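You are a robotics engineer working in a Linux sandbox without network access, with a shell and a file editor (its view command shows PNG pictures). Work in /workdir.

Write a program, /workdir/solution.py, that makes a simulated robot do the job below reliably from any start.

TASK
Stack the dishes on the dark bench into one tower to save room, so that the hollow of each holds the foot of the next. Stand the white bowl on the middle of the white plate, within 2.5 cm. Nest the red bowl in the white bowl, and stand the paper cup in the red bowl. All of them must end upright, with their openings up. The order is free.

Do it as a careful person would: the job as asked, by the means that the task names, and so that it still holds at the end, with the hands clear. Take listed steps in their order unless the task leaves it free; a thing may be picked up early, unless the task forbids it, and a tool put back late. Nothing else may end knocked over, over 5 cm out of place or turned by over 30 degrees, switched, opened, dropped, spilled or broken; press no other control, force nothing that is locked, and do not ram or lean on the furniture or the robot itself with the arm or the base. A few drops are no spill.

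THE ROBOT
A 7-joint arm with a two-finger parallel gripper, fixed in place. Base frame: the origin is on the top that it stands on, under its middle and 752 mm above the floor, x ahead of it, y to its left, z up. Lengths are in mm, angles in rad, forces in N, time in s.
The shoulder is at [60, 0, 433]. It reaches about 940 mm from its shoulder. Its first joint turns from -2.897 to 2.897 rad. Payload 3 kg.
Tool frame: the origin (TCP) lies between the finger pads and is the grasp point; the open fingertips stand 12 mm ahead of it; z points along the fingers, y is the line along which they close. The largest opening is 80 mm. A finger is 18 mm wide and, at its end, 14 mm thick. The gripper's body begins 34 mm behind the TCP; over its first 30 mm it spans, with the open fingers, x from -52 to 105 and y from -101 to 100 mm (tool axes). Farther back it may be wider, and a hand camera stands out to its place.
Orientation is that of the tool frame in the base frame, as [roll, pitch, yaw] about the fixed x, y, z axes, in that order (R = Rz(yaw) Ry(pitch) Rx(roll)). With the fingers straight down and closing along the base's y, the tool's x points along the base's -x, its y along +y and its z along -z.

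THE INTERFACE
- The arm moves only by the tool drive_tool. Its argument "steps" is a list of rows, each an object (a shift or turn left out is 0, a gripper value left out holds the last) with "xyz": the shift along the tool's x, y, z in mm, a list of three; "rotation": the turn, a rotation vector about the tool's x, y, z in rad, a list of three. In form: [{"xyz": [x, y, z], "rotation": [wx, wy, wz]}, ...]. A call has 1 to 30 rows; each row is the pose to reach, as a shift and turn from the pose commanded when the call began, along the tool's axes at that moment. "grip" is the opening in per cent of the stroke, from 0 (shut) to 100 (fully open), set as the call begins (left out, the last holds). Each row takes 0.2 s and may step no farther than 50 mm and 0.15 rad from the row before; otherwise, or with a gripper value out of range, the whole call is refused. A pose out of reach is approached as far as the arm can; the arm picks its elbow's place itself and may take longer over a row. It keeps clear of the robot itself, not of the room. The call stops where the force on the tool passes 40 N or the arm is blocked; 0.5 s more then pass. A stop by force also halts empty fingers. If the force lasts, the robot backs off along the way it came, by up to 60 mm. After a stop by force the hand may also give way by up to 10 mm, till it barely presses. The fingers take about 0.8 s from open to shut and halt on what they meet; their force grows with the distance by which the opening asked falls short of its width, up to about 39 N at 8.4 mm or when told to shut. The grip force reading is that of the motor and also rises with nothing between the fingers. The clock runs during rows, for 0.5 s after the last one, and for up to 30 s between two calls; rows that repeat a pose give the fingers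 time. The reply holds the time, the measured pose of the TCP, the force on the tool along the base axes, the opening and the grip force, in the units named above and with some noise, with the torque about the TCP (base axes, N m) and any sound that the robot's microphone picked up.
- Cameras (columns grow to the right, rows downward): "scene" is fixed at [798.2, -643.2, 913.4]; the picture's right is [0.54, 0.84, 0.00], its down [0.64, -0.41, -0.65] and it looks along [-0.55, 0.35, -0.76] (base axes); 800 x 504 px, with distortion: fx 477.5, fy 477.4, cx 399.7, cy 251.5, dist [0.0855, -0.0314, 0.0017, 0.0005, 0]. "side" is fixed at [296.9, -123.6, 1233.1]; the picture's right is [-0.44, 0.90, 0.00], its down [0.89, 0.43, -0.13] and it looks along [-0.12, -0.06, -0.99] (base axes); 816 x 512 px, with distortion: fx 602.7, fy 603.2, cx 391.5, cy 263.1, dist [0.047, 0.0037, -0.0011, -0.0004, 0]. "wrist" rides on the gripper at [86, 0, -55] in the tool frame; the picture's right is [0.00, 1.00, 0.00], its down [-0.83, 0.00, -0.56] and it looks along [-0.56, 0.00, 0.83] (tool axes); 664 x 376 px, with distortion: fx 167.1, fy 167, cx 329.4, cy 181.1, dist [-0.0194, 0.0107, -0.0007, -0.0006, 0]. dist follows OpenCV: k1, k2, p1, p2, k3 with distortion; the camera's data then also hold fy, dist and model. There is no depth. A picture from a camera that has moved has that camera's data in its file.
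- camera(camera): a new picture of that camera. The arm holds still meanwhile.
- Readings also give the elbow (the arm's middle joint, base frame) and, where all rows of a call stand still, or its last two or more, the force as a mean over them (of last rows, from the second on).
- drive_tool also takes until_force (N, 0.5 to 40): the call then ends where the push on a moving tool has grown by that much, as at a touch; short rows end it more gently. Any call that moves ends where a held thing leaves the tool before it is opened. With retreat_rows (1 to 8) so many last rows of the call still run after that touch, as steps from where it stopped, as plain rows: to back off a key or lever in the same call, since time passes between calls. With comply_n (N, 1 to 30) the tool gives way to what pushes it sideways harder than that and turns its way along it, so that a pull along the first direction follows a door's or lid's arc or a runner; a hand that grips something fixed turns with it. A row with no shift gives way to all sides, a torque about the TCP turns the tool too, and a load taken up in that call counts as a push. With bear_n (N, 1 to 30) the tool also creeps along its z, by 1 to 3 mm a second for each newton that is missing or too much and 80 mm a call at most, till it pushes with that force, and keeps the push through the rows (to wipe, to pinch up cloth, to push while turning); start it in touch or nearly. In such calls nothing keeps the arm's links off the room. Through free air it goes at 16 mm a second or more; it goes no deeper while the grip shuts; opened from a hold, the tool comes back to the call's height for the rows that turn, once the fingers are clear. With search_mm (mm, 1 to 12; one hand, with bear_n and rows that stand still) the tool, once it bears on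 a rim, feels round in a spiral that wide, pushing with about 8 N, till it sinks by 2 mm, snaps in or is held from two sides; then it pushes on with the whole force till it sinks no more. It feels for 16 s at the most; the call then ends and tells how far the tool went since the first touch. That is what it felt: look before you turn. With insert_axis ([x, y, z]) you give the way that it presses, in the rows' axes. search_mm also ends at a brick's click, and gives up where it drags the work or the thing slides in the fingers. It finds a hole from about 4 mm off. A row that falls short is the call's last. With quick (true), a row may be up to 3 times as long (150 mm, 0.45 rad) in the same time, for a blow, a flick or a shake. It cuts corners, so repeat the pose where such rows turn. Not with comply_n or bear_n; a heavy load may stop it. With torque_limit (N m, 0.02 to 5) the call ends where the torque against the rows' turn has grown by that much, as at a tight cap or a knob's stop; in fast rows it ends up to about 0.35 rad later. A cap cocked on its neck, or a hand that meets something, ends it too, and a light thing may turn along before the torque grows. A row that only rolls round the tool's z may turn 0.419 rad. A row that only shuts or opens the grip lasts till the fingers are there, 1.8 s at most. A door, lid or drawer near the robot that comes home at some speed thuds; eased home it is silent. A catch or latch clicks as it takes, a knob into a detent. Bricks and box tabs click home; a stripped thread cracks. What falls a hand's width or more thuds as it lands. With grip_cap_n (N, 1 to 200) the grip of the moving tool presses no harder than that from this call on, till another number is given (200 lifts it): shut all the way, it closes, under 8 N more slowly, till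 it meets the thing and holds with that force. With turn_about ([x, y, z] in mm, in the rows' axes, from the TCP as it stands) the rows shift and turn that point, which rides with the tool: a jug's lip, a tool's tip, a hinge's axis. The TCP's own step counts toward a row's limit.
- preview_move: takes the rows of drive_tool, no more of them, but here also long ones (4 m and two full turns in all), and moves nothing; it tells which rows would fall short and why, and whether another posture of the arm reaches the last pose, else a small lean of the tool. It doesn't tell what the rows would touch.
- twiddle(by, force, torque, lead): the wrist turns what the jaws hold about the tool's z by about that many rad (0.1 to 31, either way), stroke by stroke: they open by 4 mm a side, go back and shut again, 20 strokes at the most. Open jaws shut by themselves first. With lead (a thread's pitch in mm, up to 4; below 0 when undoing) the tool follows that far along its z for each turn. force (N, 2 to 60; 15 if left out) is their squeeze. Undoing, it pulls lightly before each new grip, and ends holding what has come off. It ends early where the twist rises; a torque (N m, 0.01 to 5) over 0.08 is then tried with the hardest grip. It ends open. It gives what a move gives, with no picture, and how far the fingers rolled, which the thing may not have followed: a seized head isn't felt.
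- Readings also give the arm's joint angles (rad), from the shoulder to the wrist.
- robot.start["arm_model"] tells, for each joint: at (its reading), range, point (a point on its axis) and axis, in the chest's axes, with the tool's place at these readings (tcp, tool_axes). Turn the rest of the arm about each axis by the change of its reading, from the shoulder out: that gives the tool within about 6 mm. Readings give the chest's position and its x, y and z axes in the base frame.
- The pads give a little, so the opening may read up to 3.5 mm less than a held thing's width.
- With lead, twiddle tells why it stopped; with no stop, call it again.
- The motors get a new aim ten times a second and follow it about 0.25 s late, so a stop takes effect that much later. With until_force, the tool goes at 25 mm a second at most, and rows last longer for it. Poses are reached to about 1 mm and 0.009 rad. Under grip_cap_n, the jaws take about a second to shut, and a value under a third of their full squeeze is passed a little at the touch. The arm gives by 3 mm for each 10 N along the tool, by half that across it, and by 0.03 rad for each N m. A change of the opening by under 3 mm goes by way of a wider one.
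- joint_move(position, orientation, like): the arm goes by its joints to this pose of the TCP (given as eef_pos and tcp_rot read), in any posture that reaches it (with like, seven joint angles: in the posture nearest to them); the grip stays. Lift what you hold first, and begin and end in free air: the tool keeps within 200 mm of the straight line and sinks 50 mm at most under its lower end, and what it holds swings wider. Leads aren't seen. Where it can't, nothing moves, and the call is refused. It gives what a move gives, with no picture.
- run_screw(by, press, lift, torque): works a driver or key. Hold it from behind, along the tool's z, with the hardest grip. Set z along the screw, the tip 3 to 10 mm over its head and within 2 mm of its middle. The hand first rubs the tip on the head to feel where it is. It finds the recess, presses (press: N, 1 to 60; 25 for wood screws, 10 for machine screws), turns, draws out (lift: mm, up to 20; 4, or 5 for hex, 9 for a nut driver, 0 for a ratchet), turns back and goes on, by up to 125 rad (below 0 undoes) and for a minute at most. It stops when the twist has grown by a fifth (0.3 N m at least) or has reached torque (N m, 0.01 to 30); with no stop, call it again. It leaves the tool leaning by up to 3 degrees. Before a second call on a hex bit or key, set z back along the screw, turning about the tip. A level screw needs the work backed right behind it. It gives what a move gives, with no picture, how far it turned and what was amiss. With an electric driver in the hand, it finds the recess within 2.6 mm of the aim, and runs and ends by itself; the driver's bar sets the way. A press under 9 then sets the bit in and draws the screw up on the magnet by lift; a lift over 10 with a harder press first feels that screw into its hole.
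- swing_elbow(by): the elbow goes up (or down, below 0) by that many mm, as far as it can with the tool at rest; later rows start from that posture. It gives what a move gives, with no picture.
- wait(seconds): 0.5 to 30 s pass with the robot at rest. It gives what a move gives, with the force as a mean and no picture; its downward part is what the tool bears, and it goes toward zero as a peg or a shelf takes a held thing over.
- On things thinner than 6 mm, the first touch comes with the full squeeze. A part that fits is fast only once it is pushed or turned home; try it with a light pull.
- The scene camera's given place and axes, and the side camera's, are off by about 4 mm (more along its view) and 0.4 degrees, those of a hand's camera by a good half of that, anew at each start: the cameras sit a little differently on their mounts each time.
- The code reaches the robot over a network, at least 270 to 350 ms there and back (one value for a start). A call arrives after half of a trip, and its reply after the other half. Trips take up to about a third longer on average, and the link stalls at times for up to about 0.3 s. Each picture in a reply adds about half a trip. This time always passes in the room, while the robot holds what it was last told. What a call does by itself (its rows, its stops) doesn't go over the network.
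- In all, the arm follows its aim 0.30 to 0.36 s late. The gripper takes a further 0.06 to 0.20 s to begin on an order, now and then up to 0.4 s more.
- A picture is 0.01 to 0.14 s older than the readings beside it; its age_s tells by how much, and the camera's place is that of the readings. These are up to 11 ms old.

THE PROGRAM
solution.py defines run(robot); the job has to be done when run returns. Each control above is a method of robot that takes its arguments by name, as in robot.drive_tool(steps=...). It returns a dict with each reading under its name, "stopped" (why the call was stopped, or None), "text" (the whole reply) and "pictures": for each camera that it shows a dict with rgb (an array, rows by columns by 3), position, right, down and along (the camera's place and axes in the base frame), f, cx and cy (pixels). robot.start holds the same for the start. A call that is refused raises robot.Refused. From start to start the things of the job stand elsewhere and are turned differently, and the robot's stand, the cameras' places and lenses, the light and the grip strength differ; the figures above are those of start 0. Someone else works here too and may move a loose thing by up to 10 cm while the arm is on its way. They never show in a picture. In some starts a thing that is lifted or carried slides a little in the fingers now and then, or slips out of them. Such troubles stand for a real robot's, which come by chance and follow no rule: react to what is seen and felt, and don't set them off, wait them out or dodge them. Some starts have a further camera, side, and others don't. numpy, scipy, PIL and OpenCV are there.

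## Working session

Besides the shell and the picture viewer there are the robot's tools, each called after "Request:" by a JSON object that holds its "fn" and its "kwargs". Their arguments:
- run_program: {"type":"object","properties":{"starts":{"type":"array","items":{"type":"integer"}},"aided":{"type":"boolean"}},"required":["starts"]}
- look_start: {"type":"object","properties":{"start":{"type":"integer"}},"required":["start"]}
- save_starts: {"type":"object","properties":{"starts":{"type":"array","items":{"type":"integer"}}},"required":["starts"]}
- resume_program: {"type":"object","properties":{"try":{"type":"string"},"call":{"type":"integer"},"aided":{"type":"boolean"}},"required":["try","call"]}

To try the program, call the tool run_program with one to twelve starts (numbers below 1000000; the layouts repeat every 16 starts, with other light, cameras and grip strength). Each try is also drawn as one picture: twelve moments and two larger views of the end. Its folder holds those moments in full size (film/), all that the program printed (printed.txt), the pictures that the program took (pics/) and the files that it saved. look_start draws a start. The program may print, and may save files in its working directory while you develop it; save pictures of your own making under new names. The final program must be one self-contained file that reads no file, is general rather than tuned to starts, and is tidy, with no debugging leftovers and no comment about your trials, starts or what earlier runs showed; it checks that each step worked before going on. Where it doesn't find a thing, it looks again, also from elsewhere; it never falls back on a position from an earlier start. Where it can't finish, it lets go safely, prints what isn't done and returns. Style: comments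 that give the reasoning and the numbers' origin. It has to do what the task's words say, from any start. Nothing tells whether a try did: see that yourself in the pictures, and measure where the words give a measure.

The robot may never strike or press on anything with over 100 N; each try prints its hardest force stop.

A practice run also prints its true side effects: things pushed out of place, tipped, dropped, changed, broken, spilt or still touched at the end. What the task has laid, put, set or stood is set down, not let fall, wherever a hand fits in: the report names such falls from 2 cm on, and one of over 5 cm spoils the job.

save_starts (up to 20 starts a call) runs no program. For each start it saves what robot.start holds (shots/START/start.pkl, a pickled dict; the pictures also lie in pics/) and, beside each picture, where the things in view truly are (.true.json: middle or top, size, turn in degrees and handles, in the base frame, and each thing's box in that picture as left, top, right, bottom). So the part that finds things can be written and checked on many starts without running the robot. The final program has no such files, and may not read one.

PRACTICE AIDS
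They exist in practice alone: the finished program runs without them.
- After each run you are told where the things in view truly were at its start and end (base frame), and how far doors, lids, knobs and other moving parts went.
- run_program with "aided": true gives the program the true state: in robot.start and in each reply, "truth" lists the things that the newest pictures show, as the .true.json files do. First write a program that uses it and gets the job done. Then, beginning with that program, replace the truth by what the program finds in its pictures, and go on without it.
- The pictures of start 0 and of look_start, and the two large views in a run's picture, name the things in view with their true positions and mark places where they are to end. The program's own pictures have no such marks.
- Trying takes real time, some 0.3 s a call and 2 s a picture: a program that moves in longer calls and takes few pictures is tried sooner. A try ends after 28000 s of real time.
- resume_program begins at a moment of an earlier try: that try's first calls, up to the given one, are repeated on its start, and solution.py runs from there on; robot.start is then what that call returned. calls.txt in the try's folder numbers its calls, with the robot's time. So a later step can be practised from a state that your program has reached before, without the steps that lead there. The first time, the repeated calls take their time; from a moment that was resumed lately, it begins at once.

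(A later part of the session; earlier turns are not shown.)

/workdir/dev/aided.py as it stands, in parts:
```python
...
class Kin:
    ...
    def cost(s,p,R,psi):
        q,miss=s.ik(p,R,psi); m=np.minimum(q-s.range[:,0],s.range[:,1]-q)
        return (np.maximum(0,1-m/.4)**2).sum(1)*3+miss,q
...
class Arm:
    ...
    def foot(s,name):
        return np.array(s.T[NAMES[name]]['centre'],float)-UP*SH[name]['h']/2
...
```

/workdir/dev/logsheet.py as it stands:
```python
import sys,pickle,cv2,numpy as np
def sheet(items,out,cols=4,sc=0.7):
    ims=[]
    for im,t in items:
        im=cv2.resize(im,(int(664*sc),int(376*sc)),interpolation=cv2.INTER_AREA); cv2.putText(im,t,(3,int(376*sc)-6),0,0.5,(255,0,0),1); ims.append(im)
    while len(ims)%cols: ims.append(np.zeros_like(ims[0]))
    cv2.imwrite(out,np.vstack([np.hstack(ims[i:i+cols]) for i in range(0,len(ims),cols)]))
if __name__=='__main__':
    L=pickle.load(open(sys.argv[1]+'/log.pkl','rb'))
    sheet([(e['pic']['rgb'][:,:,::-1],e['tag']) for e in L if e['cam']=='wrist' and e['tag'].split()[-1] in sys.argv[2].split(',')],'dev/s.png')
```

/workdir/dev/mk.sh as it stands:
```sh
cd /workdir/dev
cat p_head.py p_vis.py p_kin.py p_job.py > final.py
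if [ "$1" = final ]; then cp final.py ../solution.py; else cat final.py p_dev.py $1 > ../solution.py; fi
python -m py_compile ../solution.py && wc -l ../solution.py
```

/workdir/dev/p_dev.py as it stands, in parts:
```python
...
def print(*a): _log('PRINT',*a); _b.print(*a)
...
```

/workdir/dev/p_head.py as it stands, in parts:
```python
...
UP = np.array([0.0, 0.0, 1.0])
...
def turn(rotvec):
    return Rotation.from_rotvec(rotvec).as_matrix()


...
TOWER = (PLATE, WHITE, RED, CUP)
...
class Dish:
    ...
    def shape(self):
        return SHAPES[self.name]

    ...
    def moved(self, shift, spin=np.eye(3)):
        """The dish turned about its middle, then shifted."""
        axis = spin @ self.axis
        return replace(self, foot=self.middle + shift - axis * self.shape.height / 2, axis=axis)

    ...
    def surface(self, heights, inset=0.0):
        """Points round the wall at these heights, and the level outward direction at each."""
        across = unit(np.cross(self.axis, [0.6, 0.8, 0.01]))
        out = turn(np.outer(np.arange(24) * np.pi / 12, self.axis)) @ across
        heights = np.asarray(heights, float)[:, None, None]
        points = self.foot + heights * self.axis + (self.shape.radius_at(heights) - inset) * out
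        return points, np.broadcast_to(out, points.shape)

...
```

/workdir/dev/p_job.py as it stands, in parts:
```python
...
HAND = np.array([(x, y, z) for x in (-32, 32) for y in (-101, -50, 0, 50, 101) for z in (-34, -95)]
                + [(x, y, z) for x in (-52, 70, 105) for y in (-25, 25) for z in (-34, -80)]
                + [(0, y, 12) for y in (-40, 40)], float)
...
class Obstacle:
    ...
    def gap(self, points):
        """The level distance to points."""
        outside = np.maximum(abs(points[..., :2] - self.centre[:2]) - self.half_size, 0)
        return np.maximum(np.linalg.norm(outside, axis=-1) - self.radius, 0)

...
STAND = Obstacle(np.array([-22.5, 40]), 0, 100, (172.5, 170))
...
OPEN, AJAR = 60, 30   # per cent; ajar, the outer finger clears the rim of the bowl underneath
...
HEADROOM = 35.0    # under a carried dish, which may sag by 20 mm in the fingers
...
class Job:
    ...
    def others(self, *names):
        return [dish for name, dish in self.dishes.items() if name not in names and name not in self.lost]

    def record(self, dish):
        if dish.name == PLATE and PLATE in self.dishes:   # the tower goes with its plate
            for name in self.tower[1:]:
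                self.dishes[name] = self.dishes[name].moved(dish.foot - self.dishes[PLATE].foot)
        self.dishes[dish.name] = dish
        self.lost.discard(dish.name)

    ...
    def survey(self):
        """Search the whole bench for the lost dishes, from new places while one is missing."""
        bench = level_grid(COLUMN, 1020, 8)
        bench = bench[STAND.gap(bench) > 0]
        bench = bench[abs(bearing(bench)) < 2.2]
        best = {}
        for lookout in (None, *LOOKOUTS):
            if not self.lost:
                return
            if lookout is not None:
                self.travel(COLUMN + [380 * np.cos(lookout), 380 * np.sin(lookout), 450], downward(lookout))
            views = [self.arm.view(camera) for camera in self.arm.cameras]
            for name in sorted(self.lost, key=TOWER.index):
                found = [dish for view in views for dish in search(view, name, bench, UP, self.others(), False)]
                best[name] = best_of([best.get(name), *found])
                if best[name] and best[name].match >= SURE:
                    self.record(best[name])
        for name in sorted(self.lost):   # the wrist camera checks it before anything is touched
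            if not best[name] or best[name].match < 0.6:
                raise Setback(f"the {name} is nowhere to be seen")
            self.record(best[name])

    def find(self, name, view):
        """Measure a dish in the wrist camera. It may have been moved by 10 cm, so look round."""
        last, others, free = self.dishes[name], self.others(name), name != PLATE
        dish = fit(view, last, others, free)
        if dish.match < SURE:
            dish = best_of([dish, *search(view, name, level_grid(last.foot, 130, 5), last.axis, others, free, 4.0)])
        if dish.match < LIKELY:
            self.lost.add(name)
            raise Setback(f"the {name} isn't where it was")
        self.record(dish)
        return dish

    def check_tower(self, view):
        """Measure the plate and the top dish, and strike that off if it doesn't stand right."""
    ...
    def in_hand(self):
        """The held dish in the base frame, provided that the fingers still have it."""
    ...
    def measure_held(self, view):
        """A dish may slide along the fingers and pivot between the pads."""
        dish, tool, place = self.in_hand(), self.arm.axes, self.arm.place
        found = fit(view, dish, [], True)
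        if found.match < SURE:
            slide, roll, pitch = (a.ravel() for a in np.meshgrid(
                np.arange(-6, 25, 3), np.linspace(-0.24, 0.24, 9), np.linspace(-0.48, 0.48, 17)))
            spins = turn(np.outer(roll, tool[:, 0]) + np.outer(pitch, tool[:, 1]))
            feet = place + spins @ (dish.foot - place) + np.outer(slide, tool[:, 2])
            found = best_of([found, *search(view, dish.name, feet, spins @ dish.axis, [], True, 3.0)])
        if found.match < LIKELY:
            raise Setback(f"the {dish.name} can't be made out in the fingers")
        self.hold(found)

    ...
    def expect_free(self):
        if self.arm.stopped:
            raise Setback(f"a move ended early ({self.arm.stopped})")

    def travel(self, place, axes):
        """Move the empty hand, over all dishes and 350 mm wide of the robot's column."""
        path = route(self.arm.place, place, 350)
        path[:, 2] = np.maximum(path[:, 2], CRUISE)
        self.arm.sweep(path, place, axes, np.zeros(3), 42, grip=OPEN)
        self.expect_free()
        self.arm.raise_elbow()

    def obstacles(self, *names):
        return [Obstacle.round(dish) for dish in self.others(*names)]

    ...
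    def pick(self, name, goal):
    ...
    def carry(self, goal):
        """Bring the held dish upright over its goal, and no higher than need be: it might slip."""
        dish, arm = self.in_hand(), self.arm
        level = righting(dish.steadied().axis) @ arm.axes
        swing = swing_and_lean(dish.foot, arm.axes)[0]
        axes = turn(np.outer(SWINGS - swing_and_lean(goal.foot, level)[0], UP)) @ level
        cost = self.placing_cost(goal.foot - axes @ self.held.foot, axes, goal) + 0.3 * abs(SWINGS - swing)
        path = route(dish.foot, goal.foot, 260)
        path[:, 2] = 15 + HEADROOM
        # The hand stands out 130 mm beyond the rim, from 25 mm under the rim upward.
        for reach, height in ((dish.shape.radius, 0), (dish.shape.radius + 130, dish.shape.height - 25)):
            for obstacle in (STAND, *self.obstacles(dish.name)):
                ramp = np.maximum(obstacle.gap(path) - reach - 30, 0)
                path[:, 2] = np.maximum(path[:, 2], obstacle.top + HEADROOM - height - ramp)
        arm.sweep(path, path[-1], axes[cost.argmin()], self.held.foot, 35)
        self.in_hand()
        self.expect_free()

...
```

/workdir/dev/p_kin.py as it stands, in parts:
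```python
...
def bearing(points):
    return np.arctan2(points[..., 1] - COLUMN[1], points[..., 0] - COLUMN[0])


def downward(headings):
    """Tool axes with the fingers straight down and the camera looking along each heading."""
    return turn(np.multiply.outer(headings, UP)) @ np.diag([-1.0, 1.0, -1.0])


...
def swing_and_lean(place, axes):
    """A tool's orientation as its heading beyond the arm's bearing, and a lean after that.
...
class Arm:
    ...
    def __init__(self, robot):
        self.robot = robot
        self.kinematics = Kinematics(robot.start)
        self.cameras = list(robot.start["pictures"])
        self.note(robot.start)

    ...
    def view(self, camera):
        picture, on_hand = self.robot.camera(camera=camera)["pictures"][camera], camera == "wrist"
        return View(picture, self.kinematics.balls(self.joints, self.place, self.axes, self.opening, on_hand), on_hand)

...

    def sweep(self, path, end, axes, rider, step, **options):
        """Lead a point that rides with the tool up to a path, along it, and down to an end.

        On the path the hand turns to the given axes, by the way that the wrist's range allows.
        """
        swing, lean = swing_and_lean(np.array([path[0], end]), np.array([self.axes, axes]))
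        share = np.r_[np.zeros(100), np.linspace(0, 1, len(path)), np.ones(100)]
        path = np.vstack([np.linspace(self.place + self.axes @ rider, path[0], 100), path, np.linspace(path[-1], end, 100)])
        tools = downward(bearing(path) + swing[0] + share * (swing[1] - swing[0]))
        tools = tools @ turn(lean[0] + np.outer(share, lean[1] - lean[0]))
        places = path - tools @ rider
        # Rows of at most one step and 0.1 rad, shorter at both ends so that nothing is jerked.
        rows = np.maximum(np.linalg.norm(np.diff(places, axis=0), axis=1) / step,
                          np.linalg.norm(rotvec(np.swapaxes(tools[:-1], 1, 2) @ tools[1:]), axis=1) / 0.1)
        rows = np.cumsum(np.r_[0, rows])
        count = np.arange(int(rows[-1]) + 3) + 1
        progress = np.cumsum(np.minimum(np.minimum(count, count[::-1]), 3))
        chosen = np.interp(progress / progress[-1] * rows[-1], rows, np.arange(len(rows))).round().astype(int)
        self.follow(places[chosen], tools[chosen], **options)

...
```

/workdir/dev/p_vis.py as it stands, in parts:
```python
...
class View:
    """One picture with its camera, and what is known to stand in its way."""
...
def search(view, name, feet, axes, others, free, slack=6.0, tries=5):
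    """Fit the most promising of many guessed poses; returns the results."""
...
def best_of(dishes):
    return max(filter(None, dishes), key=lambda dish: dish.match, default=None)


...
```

View /workdir/runs/008_start32/film.png

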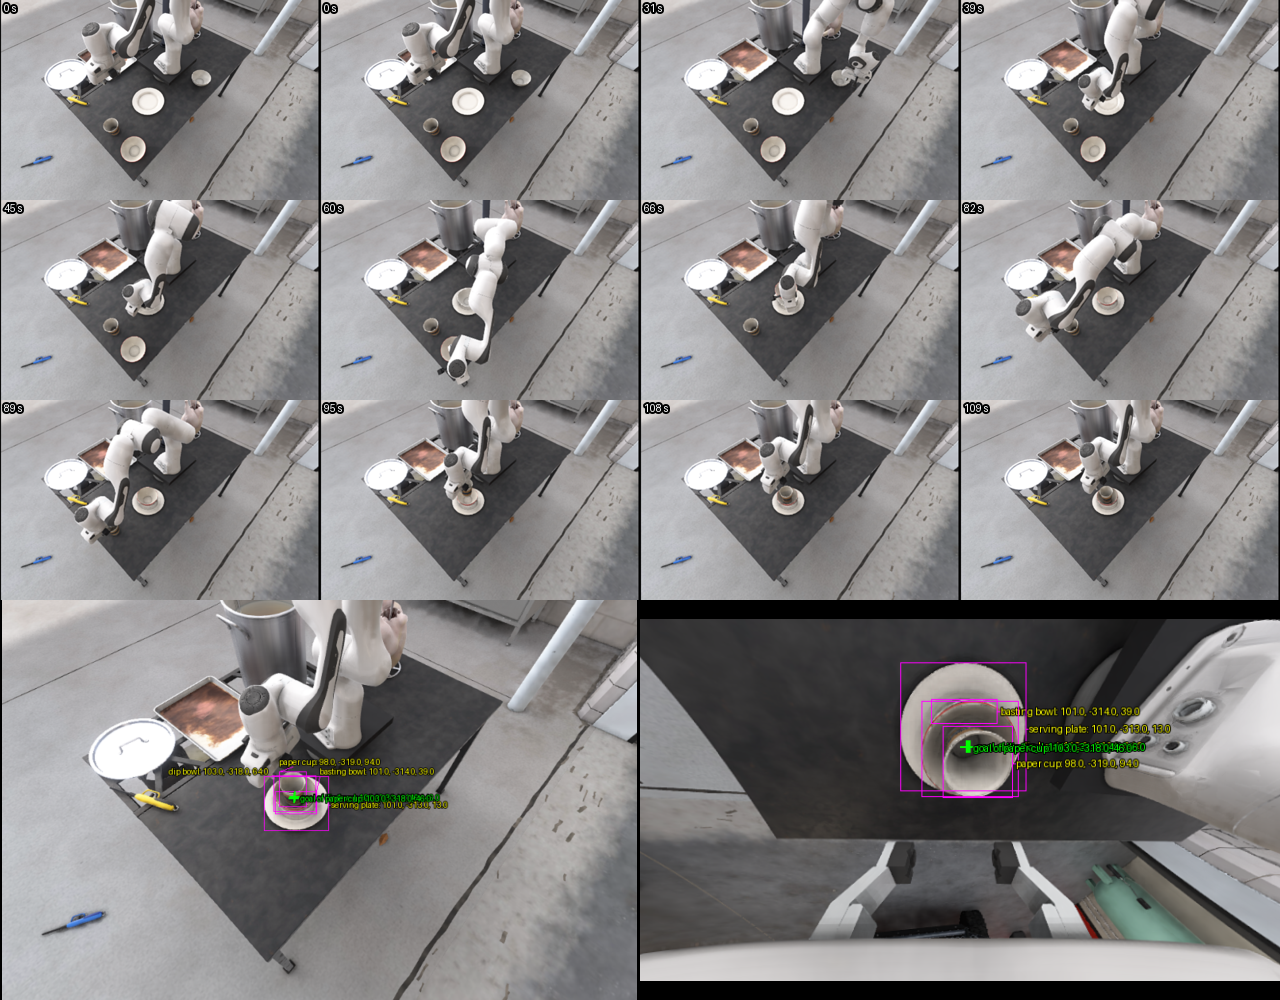

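```bash
cd /workdir/dev; python - <<'EOF'
s=open('p_kin.py').read()
a=s.index('    def sweep'); b=s.index('        # Rows of at most')
new='''    def turning(self, path, axes):
        """Tool axes along a path, from the present to the given ones, the way the wrist can go."""
        swing, lean = swing_and_lean(path[[0, -1]], np.array([self.axes, axes]))
        share = np.linspace(0, 1, len(path))
        return downward(bearing(path) + swing[0] + share * (swing[1] - swing[0])) @ turn(lean[0] + np.outer(share, lean[1] - lean[0]))

    def sweep(self, places, tools, end, step, **options):
        """Go straight to a dense row of poses, through them, and straight on to an end."""
        places = np.vstack([np.linspace(self.place, places[0], 100), places, np.linspace(places[-1], end, 100)])
        tools = np.pad(tools, ((100, 100), (0, 0), (0, 0)), mode="edge")
'''
s=s[:a]+new+s[b:]
s=s.replace('''        self.cameras = list(robot.start["pictures"])
''','''        self.cameras = sorted(robot.start["pictures"])
        self.eye_error = np.zeros(3)   # by how much the wrist camera's given place is off
''')
s=s.replace('''        return View(picture, self''','''        picture = {**picture, "position": picture["position"] - self.eye_error * on_hand}
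        return View(picture, self''')
open('p_kin.py','w').write(s)

s=open('p_job.py').read()
s=s.replace("self.arm.sweep(path, place, axes, np.zeros(3), 42, grip=OPEN)","self.arm.sweep(path, self.arm.turning(path, axes), place, 42, grip=OPEN)")
a=s.index("        path[:, 2] = 15 + HEADROOM"); b=s.index("        self.in_hand()\n        self.expect_free()")
s=s[:a]+'''        tools = arm.turning(path, axes[cost.argmin()])
        wall = (dish.surface(np.linspace(0, dish.shape.height, 4))[0].reshape(-1, 3) - arm.place) @ arm.axes
        load = np.vstack([wall, HAND]) @ np.swapaxes(tools, 1, 2)
        places = (path - tools @ self.held.foot) * [1, 1, 0]
        heights = (15 + HEADROOM - load[..., 2]).max(1)
        for obstacle in (STAND, *self.obstacles(dish.name)):   # on a 45 degree ramp that ends 30 mm short
            ramp = np.maximum(obstacle.gap(places[:, None] + load) - 30, 0)
            heights = np.maximum(heights, (obstacle.top + HEADROOM - ramp - load[..., 2]).max(1))
        places[:, 2] = heights
        arm.sweep(places, tools, places[-1], 35)
'''+s[b:]
s=s.replace('''            views = [self.arm.view(camera) for camera in self.arm.cameras]
            for name in sorted(self.lost, key=TOWER.index):
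                found = [dish for view in views for dish in search(view, name, bench, UP, self.others(), False)]
                best[name] = best_of([best.get(name), *found])
''','''            views = [self.arm.view(camera) for camera in self.arm.cameras]
            for name in sorted(self.lost, key=TOWER.index):
                for view in views:
                    best[name] = best_of([best.get(name), *search(view, name, bench, UP, self.others(), False)])
                    if best[name] and best[name].match > 0.85:
                        break
''')
s=s.replace('''        self.record(dish)
        return dish

    def check_tower''','''        if free and dish.tilt < 0.055 and abs(dish.foot[2]) < 12 and all(o.gap(dish.foot) > 0 for o in self.obstacles(name)):
            # It stands on the bench, at height 0: the height measured is the camera's error.
            self.arm.eye_error += dish.foot[2] * UP
            dish = dish.moved(-dish.foot[2] * UP)
        self.record(dish)
        return dish

    def check_tower''')
open('p_job.py','w').write(s)
EOF
cat > summ.py <<'EOF'
import sys,re,glob
for d in sorted(sum([glob.glob(a) for a in sys.argv[1:]],[])):
    out=[]
    for l in open(d+'/log.txt'):
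        if l.startswith('PRINT'): out.append('!'+l[6:70].strip()) if 'Done' not in l else 0
        elif 'TOUCH' in l: out.append('dz'+l.split()[2])
        elif 'HOLD' in l and 'shift' in l:
            m=re.search(r'tilt (\S+) m (\S+).*shift \[(.*)\]',l); sh=[float(x) for x in m[3].split()]
            out.append('h%s'%m[2]+(' SLID %s t%s'%(sh,m[1]) if max(map(abs,sh))>6 else ''))
        elif 'SEE' in l:
            m=re.search(r'SEE (.*) foot.*tilt (\S+) m (\S+)(?: err \[(.*)\] tt (\S+))?',l)
            e=[abs(float(x)) for x in m[4].split(',')] if m[4] else [0]
            if float(m[3])<0.65 or max(e)>10 or float(m[2])>5: out.append('[%s m%s t%s e%.0f]'%(m[1],m[3],m[2],max(e)))
        elif re.match(r'\d+ (pick.grip|carry)',l): out.append(('| w' if 'grip' in l else '')+re.search(r' w (\S+)',l)[1])
    print(d.split('/')[-1],' '.join(out))
EOF
sh mk.sh
```

```text
960 ../solution.py
```

Request:
{"fn": "run_program", "kwargs": {"starts": [35,36,37,38,39,40,41,43,44,45,46,47], "aided": true}}

```text
start 35: the program ran to its end; ended at 90 s after 48 calls; force stops 0; side effects: none; picture: runs/009_start35/film.png
truly, at the start (base frame, mm): basting bowl middle [371.0, 280.0, 34.0], turned 30.0 degrees; serving plate middle [325.0, -198.0, 13.0], turned -169.0 degrees; dip bowl middle [391.0, -463.0, 34.0], turned -27.0 degrees; paper cup middle [37.0, -354.0, 56.0], turned -129.0 degrees
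truly, at the end (base frame, mm): basting bowl middle [326.0, -196.0, 39.0], turned -51.0 degrees; serving plate middle [325.0, -198.0, 13.0], turned -169.0 degrees; dip bowl middle [326.0, -193.0, 64.0], turned -11.0 degrees; paper cup middle [326.0, -193.0, 94.0], turned -72.0 degrees
Done: plate, white bowl, red bowl and paper cup stand in one tower.

start 36: the program ran to its end; ended at 101 s after 52 calls; force stops 0; side effects: none; picture: runs/009_start36/film.png
truly, at the start (base frame, mm): basting bowl middle [59.0, 511.0, 34.0], turned -94.0 degrees; serving plate middle [336.0, 195.0, 13.0], turned -1.0 degrees; dip bowl middle [625.0, -49.0, 34.0], turned -161.0 degrees; paper cup middle [390.0, -177.0, 56.0], turned 31.0 degrees
truly, at the end (base frame, mm): basting bowl middle [335.0, 192.0, 39.0], turned -148.0 degrees; serving plate middle [336.0, 195.0, 13.0], turned -1.0 degrees; dip bowl middle [335.0, 189.0, 64.0], turned -125.0 degrees; paper cup middle [334.0, 193.0, 94.0], turned 106.0 degrees
truly, parts that move: yellow lighter trigger slides from 0 (shut) to 9 (open) mm: -0 at the start, -0 to -0 on the way, -0 at the end
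Done: plate, white bowl, red bowl and paper cup stand in one tower.

start 37: the program ran to its end; ended at 179 s after 83 calls; force stops 0; side effects: none; picture: runs/009_start37/film.png
truly, at the start (base frame, mm): basting bowl middle [57.0, 363.0, 34.0], turned 118.0 degrees; serving plate middle [318.0, 78.0, 13.0], turned -24.0 degrees; dip bowl middle [434.0, -307.0, 34.0], turned -42.0 degrees; paper cup middle [168.0, -306.0, 56.0], turned -20.0 degrees
truly, at the end (base frame, mm): basting bowl middle [318.0, 79.0, 39.0], turned 37.0 degrees; serving plate middle [318.0, 78.0, 13.0], turned -24.0 degrees; dip bowl middle [317.0, 81.0, 64.0], turned 17.0 degrees; paper cup middle [318.0, 78.0, 94.0], turned 62.0 degrees
truly, parts that move: yellow lighter trigger slides from 0 (shut) to 9 (open) mm: -0 at the start, -0 to -0 on the way, -0 at the end
Setback: the white bowl doesn't stand right.
Done: plate, white bowl, red bowl and paper cup stand in one tower.

start 38: the program ran to its end; ended at 106 s after 52 calls; force stops 0; side effects: none; picture: runs/009_start38/film.png
truly, at the start (base frame, mm): basting bowl middle [641.0, 341.0, 34.0], turned -25.0 degrees; serving plate middle [511.0, 106.0, 13.0], turned 63.0 degrees; dip bowl middle [208.0, -249.0, 34.0], turned -148.0 degrees; paper cup middle [293.0, 304.0, 56.0], turned -8.0 degrees
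truly, at the end (base frame, mm): basting bowl middle [510.0, 106.0, 39.0], turned -33.0 degrees; serving plate middle [511.0, 106.0, 13.0], turned 63.0 degrees; dip bowl middle [508.0, 105.0, 64.0], turned -76.0 degrees; paper cup middle [505.0, 108.0, 94.0], turned -47.0 degrees
Done: plate, white bowl, red bowl and paper cup stand in one tower.

start 39: the program ran to its end; ended at 347 s after 173 calls; force stops 0; side effects: none; picture: runs/009_start39/film.png
truly, at the start (base frame, mm): basting bowl middle [189.0, -242.0, 34.0], turned -165.0 degrees; serving plate middle [530.0, -343.0, 13.0], turned -46.0 degrees; dip bowl middle [724.0, -571.0, 34.0], turned 1.0 degrees; paper cup middle [236.0, -592.0, 56.0], turned -79.0 degrees; lifting hook middle [-209.0, -240.0, 7.0], turned 131.0 degrees
truly, at the end (base frame, mm): basting bowl middle [532.0, -342.0, 39.0], turned -135.0 degrees; serving plate middle [530.0, -343.0, 13.0], turned -46.0 degrees; dip bowl middle [532.0, -340.0, 64.0], turned 175.0 degrees; paper cup middle [528.0, -341.0, 94.0], turned -32.0 degrees
truly, parts that move: yellow lighter trigger slides from 0 (shut) to 9 (open) mm: -0 at the start, -0 to -0 on the way, -0 at the end
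Setback: the white bowl doesn't stand right.
Setback: the white bowl isn't where it was.
Setback: the white bowl doesn't stand right.
Setback: the fingers missed the wall of the white bowl.
Setback: the paper cup slipped out of the fingers.
Done: plate, white bowl, red bowl and paper cup stand in one tower.

start 40: the program ran to its end; ended at 92 s after 48 calls; force stops 0; side effects: none; picture: runs/009_start40/film.png
truly, at the start (base frame, mm): basting bowl middle [333.0, 105.0, 34.0], turned 130.0 degrees; serving plate middle [624.0, 100.0, 13.0], turned -1.0 degrees; dip bowl middle [927.0, 166.0, 34.0], turned -110.0 degrees; paper cup middle [846.0, -110.0, 56.0], turned -43.0 degrees
truly, at the end (base frame, mm): basting bowl middle [625.0, 101.0, 39.0], turned 125.0 degrees; serving plate middle [624.0, 100.0, 13.0], turned -1.0 degrees; dip bowl middle [628.0, 102.0, 64.0], turned -110.0 degrees; paper cup middle [627.0, 100.0, 94.0], turned -25.0 degrees
Done: plate, white bowl, red bowl and paper cup stand in one tower.

start 41: the program ran to its end; ended at 95 s after 48 calls; force stops 0; side effects: none; picture: runs/009_start41/film.png
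truly, at the start (base frame, mm): basting bowl middle [383.0, 176.0, 34.0], turned -140.0 degrees; serving plate middle [351.0, -87.0, 13.0], turned -87.0 degrees; dip bowl middle [332.0, -449.0, 34.0], turned -92.0 degrees; paper cup middle [83.0, -417.0, 56.0], turned 156.0 degrees
truly, at the end (base frame, mm): basting bowl middle [351.0, -89.0, 39.0], turned 173.0 degrees; serving plate middle [351.0, -87.0, 13.0], turned -87.0 degrees; dip bowl middle [349.0, -91.0, 64.0], turned -51.0 degrees; paper cup middle [350.0, -90.0, 94.0], turned -133.0 degrees
truly, parts that move: yellow lighter trigger slides from 0 (shut) to 9 (open) mm: -0 at the start, -0 to -0 on the way, -0 at the end
Done: plate, white bowl, red bowl and paper cup stand in one tower.

start 43: the program ran to its end; ended at 168 s after 80 calls; force stops 0; side effects: none; picture: runs/009_start43/film.png
truly, at the start (base frame, mm): basting bowl middle [876.0, 212.0, 34.0], turned 54.0 degrees; serving plate middle [432.0, 222.0, 13.0], turned 87.0 degrees; dip bowl middle [372.0, -40.0, 34.0], turned 15.0 degrees; paper cup middle [293.0, 462.0, 56.0], turned 176.0 degrees; gas lighter middle [-77.0, 648.0, 12.0], turned 113.0 degrees; yellow lighter trigger middle [-60.0, 624.0, 12.0], slid to -0.0 (shut 0.0, open 9.0)
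truly, at the end (base frame, mm): basting bowl middle [433.0, 223.0, 39.0], turned 69.0 degrees; serving plate middle [432.0, 222.0, 13.0], turned 87.0 degrees; dip bowl middle [436.0, 224.0, 64.0], turned -36.0 degrees; paper cup middle [434.0, 224.0, 94.0], turned 149.0 degrees
truly, parts that move: yellow lighter trigger slides from 0 (shut) to 9 (open) mm: -0 at the start, -0 to -0 on the way, -0 at the end
Setback: the white bowl doesn't stand right.
Done: plate, white bowl, red bowl and paper cup stand in one tower.

start 44: the program ran to its end; ended at 104 s after 50 calls; force stops 0; side effects: none; picture: runs/009_start44/film.png
truly, at the start (base frame, mm): basting bowl middle [258.0, 540.0, 34.0], turned -73.0 degrees; serving plate middle [315.0, 181.0, 13.0], turned -12.0 degrees; dip bowl middle [424.0, -89.0, 34.0], turned -39.0 degrees; paper cup middle [191.0, -185.0, 56.0], turned 19.0 degrees
truly, at the end (base frame, mm): basting bowl middle [315.0, 181.0, 39.0], turned -108.0 degrees; serving plate middle [315.0, 181.0, 13.0], turned -12.0 degrees; dip bowl middle [316.0, 178.0, 64.0], turned 9.0 degrees; paper cup middle [316.0, 176.0, 94.0], turned 142.0 degrees
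truly, parts that move: yellow lighter trigger slides from 0 (shut) to 9 (open) mm: -0 at the start, -0 to -0 on the way, -0 at the end
Done: plate, white bowl, red bowl and paper cup stand in one tower.

start 45: the program ran to its end; ended at 1508 s after 631 calls; force stops 0; side effects: dip bowl broken; picture: runs/009_start45/film.png
truly, at the start (base frame, mm): basting bowl middle [18.0, -481.0, 34.0], turned 176.0 degrees; serving plate middle [224.0, -241.0, 13.0], turned -81.0 degrees; dip bowl middle [53.0, 312.0, 34.0], turned 38.0 degrees; paper cup middle [363.0, 129.0, 56.0], turned -76.0 degrees; lifting hook middle [418.0, -578.0, 7.0], turned -94.0 degrees; frying pot middle [738.0, -478.0, 194.0], turned 93.0 degrees
truly, at the end (base frame, mm): basting bowl middle [226.0, -238.0, 39.0], turned -147.0 degrees; serving plate middle [224.0, -241.0, 13.0], turned -81.0 degrees; dip bowl middle [-6043.0, 8838.0, -60721.0], turned 91.0 degrees; paper cup middle [363.0, 129.0, 56.0], turned -76.0 degrees
Setback: the red bowl slipped out of the fingers.
Setback: the red bowl slipped out of the fingers.
Setback: the red bowl is nowhere to be seen.
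Setback: the red bowl is nowhere to be seen.
Setback: the red bowl is nowhere to be seen.
Setback: the red bowl is nowhere to be seen.
Setback: the red bowl is nowhere to be seen.
Setback: the red bowl is nowhere to be seen.
Setback: the red bowl is nowhere to be seen.
Setback: the red bowl is nowhere to be seen.
Setback: the red bowl is nowhere to be seen.
Setback: the red bowl is nowhere to be seen.
Setback: the red bowl is nowhere to be seen.
Setback: the red bowl is nowhere to be seen.
Setback: the red bowl is nowhere to be seen.
Setback: the red bowl is nowhere to be seen.
Setback: the red bowl is nowhere to be seen.
Setback: the red bowl is nowhere to be seen.
Setback: the red bowl is nowhere to be seen.
Setback: the red bowl is nowhere to be seen.
Setback: the red bowl is nowhere to be seen.
Setback: the red bowl is nowhere to be seen.
Setback: the red bowl is nowhere to be seen.
Not done: not stacked or not confirmed: red bowl, paper cup

start 46: the program ran to its end; ended at 87 s after 47 calls; force stops 0; side effects: none; picture: runs/009_start46/film.png
truly, at the start (base frame, mm): basting bowl middle [400.0, 49.0, 34.0], turned -74.0 degrees; serving plate middle [535.0, 295.0, 13.0], turned 53.0 degrees; dip bowl middle [683.0, 609.0, 34.0], turned 46.0 degrees; paper cup middle [750.0, 119.0, 56.0], turned -148.0 degrees
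truly, at the end (base frame, mm): basting bowl middle [536.0, 297.0, 39.0], turned -51.0 degrees; serving plate middle [535.0, 295.0, 13.0], turned 53.0 degrees; dip bowl middle [538.0, 298.0, 64.0], turned 35.0 degrees; paper cup middle [538.0, 297.0, 94.0], turned -123.0 degrees
truly, parts that move: yellow lighter trigger slides from 0 (shut) to 9 (open) mm: -0 at the start, -0 to -0 on the way, -0 at the end
Done: plate, white bowl, red bowl and paper cup stand in one tower.

start 47: the program ran to its end; ended at 424 s after 224 calls; force stops 0; side effects: none; picture: runs/009_start47/film.png
truly, at the start (base frame, mm): basting bowl middle [189.0, -406.0, 34.0], turned 114.0 degrees; serving plate middle [358.0, -83.0, 13.0], turned -28.0 degrees; dip bowl middle [102.0, 372.0, 34.0], turned -23.0 degrees; paper cup middle [396.0, 194.0, 56.0], turned -166.0 degrees; yellow lighter trigger middle [624.0, 360.0, 12.0], slid to -0.0 (shut 0.0, open 9.0); gas lighter middle [648.0, 377.0, 12.0], turned 23.0 degrees; stained sheet pan middle [792.0, -58.0, 13.0], turned 91.0 degrees
truly, at the end (base frame, mm): basting bowl middle [356.0, -117.0, 39.0], turned -171.0 degrees; serving plate middle [356.0, -118.0, 13.0], turned -24.0 degrees; dip bowl middle [354.0, -114.0, 64.0], turned -132.0 degrees; paper cup middle [354.0, -119.0, 94.0], turned 148.0 degrees; lifting hook middle [468.0, -528.0, 7.0], turned -94.0 degrees
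truly, parts that move: yellow lighter trigger slides from 0 (shut) to 9 (open) mm: -0 at the start, -0 to -0 on the way, -0 at the end
Setback: the red bowl slipped out of the fingers.
Setback: the red bowl isn't where it was.
Setback: the red bowl isn't where it was.
Setback: the red bowl isn't where it was.
Setback: the red bowl slipped out of the fingers.
Setback: the white bowl doesn't stand right.
Setback: the fingers missed the wall of the white bowl.
Setback: the white bowl isn't where it was.
Setback: the white bowl doesn't stand right.
Setback: the fingers missed the wall of the white bowl.
Setback: the white bowl isn't where it was.
Done: plate, white bowl, red bowl and paper cup stand in one tower.
```

```bash
cd /workdir; python dev/summ.py 'runs/009_*'
```

```text
009_start35 | w10.9 10.9 h0.72 dz0.5 | w11.8 11.7 h0.89 dz8.2 | w4.5 4.5 h0.73 dz-0.9
009_start36 | w10.9 12.0 h0.83 SLID [5.5, 20.9, 6.9] t17.1 dz0.4 | w10.5 9.8 h0.78 dz7.4 | w3.6 3.1 h0.76 dz-1.8
009_start37 [white bowl m0.94 t0.0 e14] | w11.4 11.4 h0.79 dz2.7 | w9.9 9.9 h0.77 [white bowl m0.61 t6.9 e46] !Setback: the white bowl doesn't stand right. dz-0.6 | w9.8 9.8 h0.79 dz-0.1 | w9.7 9.7 h0.85 dz7.7 | w3.9 3.5 h0.65 dz-1.6
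009_start38 | w11.2 10.9 h0.75 dz0.9 | w11.5 10.6 h0.90 dz2.7 | w4.3 4.3 h0.78 dz-3.2 [paper cup m0.82 t6.5 e6]
009_start39 | w10.1 11.1 h0.77 SLID [11.3, -6.3, 5.1] t7.9 dz-0.4 | w10.3 10.3 h0.89 [white bowl m0.79 t1.9 e42] !Setback: the white bowl doesn't stand right. dz0.7 [white bowl m0.59 t2.2 e53] [white bowl m0.55 t8.2 e67] !Setback: the white bowl isn't where it was. | w9.8 9.8 h0.53 dz1.4 | w11.5 4.0 h0.83 SLID [1.7, 6.0, 8.6] t3.0 [white bowl m0.79 t1.9 e39] !Setback: the white bowl doesn't stand right. dz1.1 [white bowl m0.61 t1.9 e60] [white bowl m0.61 t10.8 e59] | w0.0 !Setback: the fingers missed the wall of the white bowl. [white bowl m0.61 t7.8 e12] | w11.2 11.2 h0.73 [plate m0.62 t0.0 e2] dz-0.8 | w11.3 11.3 h0.86 dz6.4 | w4.2 0.1 !Setback: the paper cup slipped out of the fingers. | w3.0 2.9 h0.80 dz0.2 [paper cup m0.80 t6.5 e4]
009_start40 [plate m0.87 t0.0 e12] [red bowl m0.87 t0.0 e11] | w10.1 10.1 h0.75 dz0.2 | w11.6 11.6 h0.82 dz7.6 | w3.1 3.1 h0.85 dz0.2
009_start41 | w11.1 11.1 h0.73 dz2.0 | w10.9 11.0 h0.77 dz11.6 | w2.9 2.9 h0.80 dz-3.1 [paper cup m0.78 t5.5 e2]
009_start43 | w11.2 11.2 h0.85 dz0.7 | w9.9 9.6 h0.82 [white bowl m0.81 t2.0 e44] !Setback: the white bowl doesn't stand right. dz1.7 [white bowl m0.53 t6.7 e12] | w11.4 11.4 h0.77 dz1.0 | w9.7 9.8 h0.85 dz8.5 | w3.2 3.2 h0.82 dz-1.6
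009_start44 [white bowl m0.97 t0.0 e10] | w11.4 11.4 h0.74 dz0.2 | w10.4 3.1 h0.79 dz8.8 | w2.9 2.9 h0.78 dz-2.3
009_start45 | w9.9 9.9 h0.83 dz0.1 | w9.6 0.1 !Setback: the red bowl slipped out of the fingers. | w11.2 0.1 !Setback: the red bowl slipped out of the fingers. !Setback: the red bowl is nowhere to be seen. !Setback: the red bowl is nowhere to be seen. !Setback: the red bowl is nowhere to be seen. !Setback: the red bowl is nowhere to be seen. !Setback: the red bowl is nowhere to be seen. !Setback: the red bowl is nowhere to be seen. !Setback: the red bowl is nowhere to be seen. !Setback: the red bowl is nowhere to be seen. !Setback: the red bowl is nowhere to be seen. !Setback: the red bowl is nowhere to be seen. !Setback: the red bowl is nowhere to be seen. !Setback: the red bowl is nowhere to be seen. !Setback: the red bowl is nowhere to be seen. !Setback: the red bowl is nowhere to be seen. !Setback: the red bowl is nowhere to be seen. !Setback: the red bowl is nowhere to be seen. !Setback: the red bowl is nowhere to be seen. !Setback: the red bowl is nowhere to be seen. !Setback: the red bowl is nowhere to be seen. !Setback: the red bowl is nowhere to be seen. !Setback: the red bowl is nowhere to be seen. !Not done: not stacked or not confirmed: red bowl, paper cup
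009_start46 | w11.5 11.4 h0.75 dz0.2 | w11.3 11.1 h0.77 dz10.8 | w4.1 4.1 h0.85 dz-1.2
009_start47 | w11.6 11.5 h0.82 dz-0.3 | w10.0 0.2 !Setback: the red bowl slipped out of the fingers. [red bowl m0.84 t0.0 e27] [red bowl m0.52 t12.4 e36] !Setback: the red bowl isn't where it was. [red bowl m0.86 t0.0 e27] [red bowl m0.53 t12.6 e36] !Setback: the red bowl isn't where it was. [red bowl m0.86 t0.0 e27] [red bowl m0.53 t12.7 e36] !Setback: the red bowl isn't where it was. [red bowl m0.86 t0.0 e27] | w12.2 0.2 !Setback: the red bowl slipped out of the fingers. [red bowl m0.91 t0.0 e26] | w11.2 11.4 h0.89 [white bowl m0.78 t1.7 e100] !Setback: the white bowl doesn't stand right. dz2.2 [white bowl m0.62 t6.4 e19] [white bowl m0.84 t0.8 e33] [white bowl m0.81 t0.8 e43] [white bowl m0.52 t8.9 e45] | w0.1 !Setback: the fingers missed the wall of the white bowl. [white bowl m0.61 t6.7 e38] [white bowl m0.72 t2.6 e49] [white bowl m0.69 t6.9 e70] !Setback: the white bowl isn't where it was. | w11.3 11.2 h0.84 dz3.0 | w9.9 9.9 h0.83 [white bowl m0.80 t1.8 e45] !Setback: the white bowl doesn't stand right. dz-0.7 [white bowl m0.61 t2.3 e70] [white bowl m0.64 t10.9 e69] | w0.0 !Setback: the fingers missed the wall of the white bowl. [white bowl m0.62 t8.0 e47] [white bowl m0.58 t11.0 e64] !Setback: the white bowl isn't where it was. | w11.4 11.3 h0.80 dz0.1 | w10.7 3.2 h0.87 SLID [0.1, -2.7, 7.9] t3.5 dz8.3 | w3.2 3.2 h0.84 dz-1.1 [paper cup m0.78 t6.1 e4]
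```

```bash
cd /workdir; cut -c1-230 runs/009_start45/log.txt | sed -n '24,75p'; echo; cut -c1-230 runs/009_start47/log.txt | sed -n '28,60p'
```

```text
10 carry 22.7 [234.7, -301.5, 124.6] F [-1.0, 0.7, -3.7] T [-0.21, -0.06, 0.0] w 9.9 43.1 [-0.93, 0.3, -0.11, 2.65, 0.26, 0.49, -1.51]  
11 PIC wrist
   HOLD white bowl foot [221.3, -235.7, 73.9] tilt 1.2 m 0.83 err [0.7, -2.1, -0.1] tt 1 shift [-1.1 -2.4 -0.1]
   SEE plate foot [226.4, -241.6, 0.0] tilt 0.0 m 0.80 err [2.4, -0.6, 0.0] tt 0
12 lower.lower 24.5 [240.1, -307.3, 125.2] F [0.5, -1.0, -3.4] T [-0.23, -0.01, 0.01] w 9.9 42.9 [-0.93, 0.31, -0.11, 2.63, 0.26, 0.5, -1.5]  
13 lower.lower 28.5 [240.0, -306.3, 55.8] F [-0.2, 0.0, -3.1] T [-0.19, -0.02, 0.0] w 9.9 43.0 [-0.98, 0.55, -0.03, 2.55, 0.34, 0.34, -1.58] stopped in row 16: the force on the tool changed by as much as was ask 
   TOUCH dz 0.1 True
14 release.grip 29.9 [239.8, -305.8, 55.9] F [-0.04, -0.08, -0.52] T [0.0, 0.0, -0.01] w 23.8 0.1 [-0.98, 0.55, -0.03, 2.56, 0.34, 0.34, -1.58]  
15 release.withdraw 31.5 [240.6, -319.4, 98.3] F [0.8, -0.6, -0.4] T [0.0, 0.01, 0.0] w 23.8 0.0 [-0.96, 0.42, -0.09, 2.57, 0.28, 0.46, -1.54]  
16 release.withdraw 32.9 [241.9, -318.2, 147.9] F [-0.3, 0.6, 0.2] T [-0.01, 0.01, 0.0] w 48.0 0.1 [-0.92, 0.25, -0.13, 2.62, 0.22, 0.57, -1.48]  
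17 PIC wrist
   SEE plate foot [225.9, -241.9, 0.0] tilt 0.0 m 0.79 err [1.9, -0.9, 0.0] tt 0
   SEE white bowl foot [226.3, -240.3, 6.2] tilt 1.4 m 0.76 err [1.1, -2.4, 1.2] tt 0
18 pick.approach.travel 41.0 [84.7, 414.4, 205.1] F [0.8, 0.0, 0.1] T [0.01, 0.02, 0.02] w 48.0 0.1 [0.5, 0.31, 0.95, 2.47, -0.26, 0.8, -1.13]  
19 pick.approach.travel 42.4 [86.3, 416.5, 159.5] F [1.7, -1.0, -0.4] T [-0.03, -0.01, 0.01] w 48.0 0.0 [0.61, 0.46, 0.8, 2.44, -0.42, 0.72, -1.03]  
20 pick.approach.travel.raise_elbow 45.0 [86.3, 416.5, 159.7] F [0.0, -0.2, 0.3] T [-0.01, 0.0, 0.02] w 48.0 0.1 [1.48, 0.3, 0.01, 2.46, 0.12, 0.66, -1.42]  
21 PIC wrist
   SEE red bowl foot [54.6, 313.7, 0.0] tilt 0.9 m 0.91 err [2.2, 1.9, -0.0] tt 0
22 pick.approach 47.1 [85.7, 393.5, 101.4] F [0.2, 0.0, -0.8] T [-0.03, -0.01, 0.01] w 48.0 0.1 [1.45, 0.44, 0.04, 2.49, 0.13, 0.51, -1.42]  
23 PIC wrist
   SEE red bowl foot [54.8, 312.7, 0.0] tilt 0.9 m 0.87 err [2.2, 1.0, -0.0] tt 0
24 pick 50.7 [81.7, 380.8, 54.5] F [0.2, 0.5, 0.8] T [0.01, -0.01, 0.04] w 48.0 0.0 [1.44, 0.58, 0.06, 2.48, 0.13, 0.38, -1.43]  
25 pick.grip 52.7 [81.5, 380.5, 54.5] F [-0.36, -0.53, 0.43] T [0.02, -0.04, 0.0] w 9.6 42.9 [1.44, 0.58, 0.06, 2.48, 0.13, 0.38, -1.42]  
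   HOLD red bowl foot [55.7, 313.4, -0.0] tilt 0.0 m 0.87 err [2.7, 1.4, -0.0] tt 0 
26 carry 55.2 [109.4, 329.2, 187.9] F [0.9, 0.7, 0.6] T [-0.07, -0.02, 0.0] w 0.1 33.0 [1.37, 0.05, 0.03, 2.74, 0.13, 0.64, -1.42] stopped in row 8: the held thing left the tool; the commanded pose is  
PRINT Setback: the red bowl slipped out of the fingers.
27 let_go.release.grip 56.8 [107.6, 329.8, 187.9] F [-0.15, -0.09, 0.07] T [0.01, 0.0, -0.03] w 24.0 0.1 [1.38, 0.05, 0.03, 2.74, 0.13, 0.64, -1.42]  
28 let_go.release.withdraw 58.4 [114.9, 341.4, 230.8] F [0.3, 0.8, -0.4] T [-0.01, 0.0, 0.01] w 24.0 0.1 [1.36, -0.06, 0.03, 2.7, 0.11, 0.78, -1.41]  
29 let_go.release.withdraw 59.7 [115.4, 342.8, 282.2] F [0.2, -0.6, -0.3] T [0.02, 0.03, 0.0] w 47.9 0.1 [1.35, -0.19, 0.04, 2.67, 0.1, 0.95, -1.4]  
30 PIC scene
31 PIC side
32 PIC wrist
   best red bowl foot [39.3, 293.8, 0.0] tilt 0.0 m 0.93 err [-1.7, 6.8, 0.0] tt 0 [0.93, 0.2, 0.16, 0.2, 0.09]
   SEE red bowl foot [39.3, 293.8, 0.0] tilt 0.0 m 0.93 err [-1.7, 6.8, 0.0] tt 0
33 pick.approach.travel 66.8 [-27.9, 370.6, 157.9] F [0.1, -0.7, 0.3] T [-0.04, 0.0, 0.0] w 47.9 0.1 [1.61, 0.25, 0.2, 2.58, -0.31, 0.61, -1.75]  
34 PIC wrist
   SEE red bowl foot [40.6, 290.0, 0.0] tilt 1.0 m 0.90 err [0.0, 2.7, -0.0] tt 0
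35 pick.approach 68.8 [-14.7, 355.4, 99.7] F [0.5, 0.2, 0.7] T [-0.01, -0.02, -0.01] w 47.9 0.0 [1.63, 0.41, 0.13, 2.58, -0.45, 0.46, -1.65]  
36 PIC wrist
   SEE red bowl foot [41.5, 288.8, 0.0] tilt 0.6 m 0.86 err [0.8, 1.6, -0.0] tt 0
37 pick 72.3 [-2.4, 343.8, 55.2] F [0.5, 0.0, 0.0] T [-0.01, 0.0, -0.03] w 47.9 0.2 [1.7, 0.55, 0.02, 2.56, -0.54, 0.33, -1.58]  
38 pick.grip 73.9 [-2.3, 343.5, 55.1] F [-0.37, -0.56, 0.22] T [0.02, -0.06, -0.05] w 11.2 43.0 [1.7, 0.55, 0.02, 2.57, -0.55, 0.33, -1.57]  
   HOLD red bowl foot [42.0, 288.3, -0.0] tilt 0.0 m 0.86 err [1.0, 1.3, -0.0] tt 0 
39 carry 76.7 [75.7, 319.5, 191.4] F [0.0, -0.4, 0.2] T [0.0, -0.02, -0.01] w 0.1 31.4 [1.39, 0.01, 0.16, 2.79, -0.23, 0.62, -1.83] stopped in row 10: the held thing left the tool; the commanded pose is ['heard: crash']
PRINT Setback: the red bowl slipped out of the fingers.
40 let_go.release.grip 78.3 [73.9, 319.1, 191.4] F [-0.12, 0.01, 0.2] T [-0.01, -0.01, 0.01] w 24.0 0.0 [1.4, 0.01, 0.17, 2.79, -0.23, 0.62, -1.83]  
41 let_go.release.withdraw 79.9 [68.6, 331.3, 235.3] F [-0.5, 0.5, -0.4] T [0.02, 0.01, -0.01] w 24.0 0.2 [1.41, -0.12, 0.18, 2.76, -0.15, 0.77, -1.89]  
42 let_go.release.withdraw 81.3 [69.6, 331.2, 284.2] F [0.8, 1.0, 0.7] T [-0.01, 0.0, 0.0] w 48.0 0.1 [1.42, -0.26, 0.18, 2.74, -0.1, 0.93, -1.94]  
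43 PIC scene
44 PIC side
45 PIC wrist
   best red bowl foot [218.2, -232.7, 0.0] tilt 0.0 m 0.20 err [6261.2, -9070.7, 60755.0] tt 24 [0.2, 0.06, 0.2, 0.15, 0.09]

13 pick 27.1 [344.2, -458.2, 48.9] F [-0.4, -0.1, 0.6] T [0.01, -0.01, -0.01] w 47.9 0.2 [-1.0, 0.8, 0.01, 1.94, -0.23, 0.68, 1.29]  
14 pick.grip 28.7 [344.1, -458.4, 49.7] F [-1.02, 0.5, 1.35] T [0.1, 0.08, 0.06] w 11.6 20.8 [-1.0, 0.8, 0.01, 1.94, -0.23, 0.68, 1.28]  
   HOLD white bowl foot [284.1, -422.9, -0.0] tilt 0.0 m 0.90 err [5.1, 0.1, -0.0] tt 0 
15 carry 33.0 [420.3, -58.4, 109.6] F [-0.2, 0.0, -3.8] T [0.04, -0.18, 0.0] w 11.5 20.9 [-0.47, 0.39, 0.27, 2.58, -0.52, 0.5, 1.56]  
16 PIC wrist
   HOLD white bowl foot [356.0, -77.0, 58.0] tilt 1.2 m 0.82 err [2.3, 1.8, 0.0] tt 1 shift [-0.   3.2  1. ]
   SEE plate foot [360.0, -81.5, 0.0] tilt 0.0 m 0.84 err [2.0, 1.5, 0.0] tt 0
17 lower.lower 34.9 [424.5, -63.3, 108.3] F [-0.6, 0.0, -3.1] T [0.09, -0.21, -0.01] w 11.5 20.6 [-0.48, 0.4, 0.27, 2.56, -0.52, 0.51, 1.55]  
18 lower.lower 38.4 [423.5, -63.5, 56.1] F [-0.1, -0.9, -3.2] T [0.07, -0.16, -0.05] w 11.5 21.0 [-0.41, 0.57, 0.18, 2.49, -0.65, 0.42, 1.65] stopped in row 13: the force on the tool changed by as much as was ask 
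   TOUCH dz -0.3 True
19 release.grip 39.8 [423.8, -63.5, 56.3] F [0.29, 0.43, -0.71] T [0.02, 0.0, -0.02] w 23.7 0.1 [-0.41, 0.57, 0.18, 2.49, -0.65, 0.42, 1.65]  
20 release.withdraw 41.3 [435.3, -59.6, 99.5] F [-0.6, 0.6, -0.1] T [0.04, 0.0, 0.05] w 23.7 0.1 [-0.45, 0.45, 0.26, 2.52, -0.54, 0.52, 1.57]  
21 release.withdraw 42.7 [438.0, -59.2, 150.4] F [-0.1, 0.0, -0.1] T [0.02, 0.02, -0.01] w 47.5 0.0 [-0.5, 0.29, 0.34, 2.56, -0.4, 0.62, 1.46]  
22 PIC wrist
   SEE plate foot [359.9, -80.6, 0.0] tilt 0.0 m 0.90 err [1.9, 2.4, 0.0] tt 0
   SEE white bowl foot [360.3, -81.2, 6.1] tilt 0.4 m 0.76 err [3.2, 4.0, 1.1] tt 0
23 pick.approach.travel 49.0 [82.7, 469.4, 157.8] F [0.6, -0.1, -0.2] T [0.0, 0.03, 0.0] w 47.5 0.1 [0.69, 0.61, 0.82, 2.24, -0.69, 0.91, 1.8]  
24 pick.approach.travel.raise_elbow 51.5 [82.6, 469.2, 157.7] F [0.7, -0.1, -0.5] T [0.03, 0.01, 0.0] w 47.5 0.1 [1.54, 0.41, -0.0, 2.28, -0.11, 0.75, 1.4]  
25 PIC wrist
   SEE red bowl foot [100.1, 372.4, 0.0] tilt 1.0 m 0.90 err [-1.3, 0.3, -0.0] tt 0
26 pick.approach 53.5 [78.5, 454.8, 102.6] F [-0.4, -0.4, 0.7] T [0.02, -0.03, 0.0] w 47.5 0.0 [1.55, 0.53, -0.0, 2.29, -0.14, 0.61, 1.42]  
27 PIC wrist
   SEE red bowl foot [100.9, 371.7, 0.0] tilt 0.5 m 0.80 err [-0.8, -0.3, -0.0] tt 0
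28 pick 57.0 [84.2, 440.8, 53.4] F [-0.3, 0.0, 0.1] T [-0.01, 0.03, -0.02] w 47.5 0.1 [1.55, 0.65, -0.02, 2.29, -0.16, 0.5, 1.43]  
29 pick.grip 58.6 [84.4, 440.6, 53.3] F [0.37, 0.09, 0.09] T [0.0, 0.05, 0.12] w 10.0 21.2 [1.54, 0.65, -0.02, 2.29, -0.16, 0.5, 1.42]  
   HOLD red bowl foot [101.5, 371.7, -0.0] tilt 0.0 m 0.80 err [-0.5, -0.3, -0.0] tt 0 
30 carry 64.5 [424.4, -66.9, 164.3] F [0.0, 0.2, -0.6] T [0.01, 0.03, 0.0] w 0.2 16.9 [0.61, 0.28, -0.7, 2.61, 0.19, 0.62, 1.17] stopped in row 24: the held thing left the tool; the commanded pose is 
PRINT Setback: the red bowl slipped out of the fingers.
31 let_go.release.grip 66.1 [424.3, -66.5, 164.2] F [0.23, 0.03, -0.18] T [-0.01, -0.01, -0.01] w 24.1 0.0 [0.61, 0.28, -0.7, 2.61, 0.19, 0.62, 1.17]  
32 let_go.release.withdraw 67.8 [438.0, -63.5, 208.4] F [0.9, 0.1, -0.4] T [0.01, 0.01, -0.01] w 24.1 0.0 [0.66, 0.14, -0.78, 2.58, 0.04, 0.75, 1.28]  
33 let_go.release.withdraw 69.2 [437.2, -64.7, 257.4] F [-0.4, 0.6, 0.5] T [0.0, -0.02, -0.03] w 47.9 0.1 [0.66, -0.04, -0.81, 2.57, -0.14, 0.89, 1.41]  
34 PIC scene
35 PIC side
```

```bash
cd /workdir; cat > dev/ls.py <<'EOF'
import sys,pickle; sys.path.insert(0,'/workdir/dev')
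from logsheet import sheet
L=pickle.load(open(sys.argv[1]+'/log.pkl','rb')); ns=[int(x) for x in sys.argv[2].split(',')]
sheet([(e['pic']['rgb'][:,:,::-1],e['tag']) for e in L if e['n'] in ns],'/workdir/dev/s.png',cols=int(sys.argv[3]) if len(sys.argv)>3 else 3,sc=0.9)
EOF
grep PIC runs/009_start45/log.txt | head -22 | tr '\n' ' '; cat runs/009_start45/calls.txt | sed -n '20,45p' | cut -c1-200
```

```text
1 PIC scene 2 PIC side 3 PIC wrist 5 PIC wrist 7 PIC wrist 11 PIC wrist 17 PIC wrist 21 PIC wrist 23 PIC wrist 30 PIC scene 31 PIC side 32 PIC wrist 34 PIC wrist 36 PIC wrist 43 PIC scene 44 PIC side 45 PIC wrist 49 PIC scene 50 PIC side 51 PIC wrist 54 PIC scene 55 PIC side 20 45.0 s joint_move
21 45.3 s camera
22 47.1 s drive_tool
23 47.5 s camera
24 50.7 s drive_tool
25 52.7 s drive_tool
26 55.2 s drive_tool
27 56.8 s drive_tool
28 58.4 s drive_tool
29 59.7 s drive_tool
30 60.1 s camera
31 60.6 s camera
32 61.2 s camera
33 66.8 s drive_tool
34 67.2 s camera
35 68.8 s drive_tool
36 69.2 s camera
37 72.3 s drive_tool
38 73.9 s drive_tool
39 76.7 s drive_tool
40 78.3 s drive_tool
41 79.9 s drive_tool
42 81.3 s drive_tool
43 81.6 s camera
44 82.2 s camera
45 82.8 s camera
```

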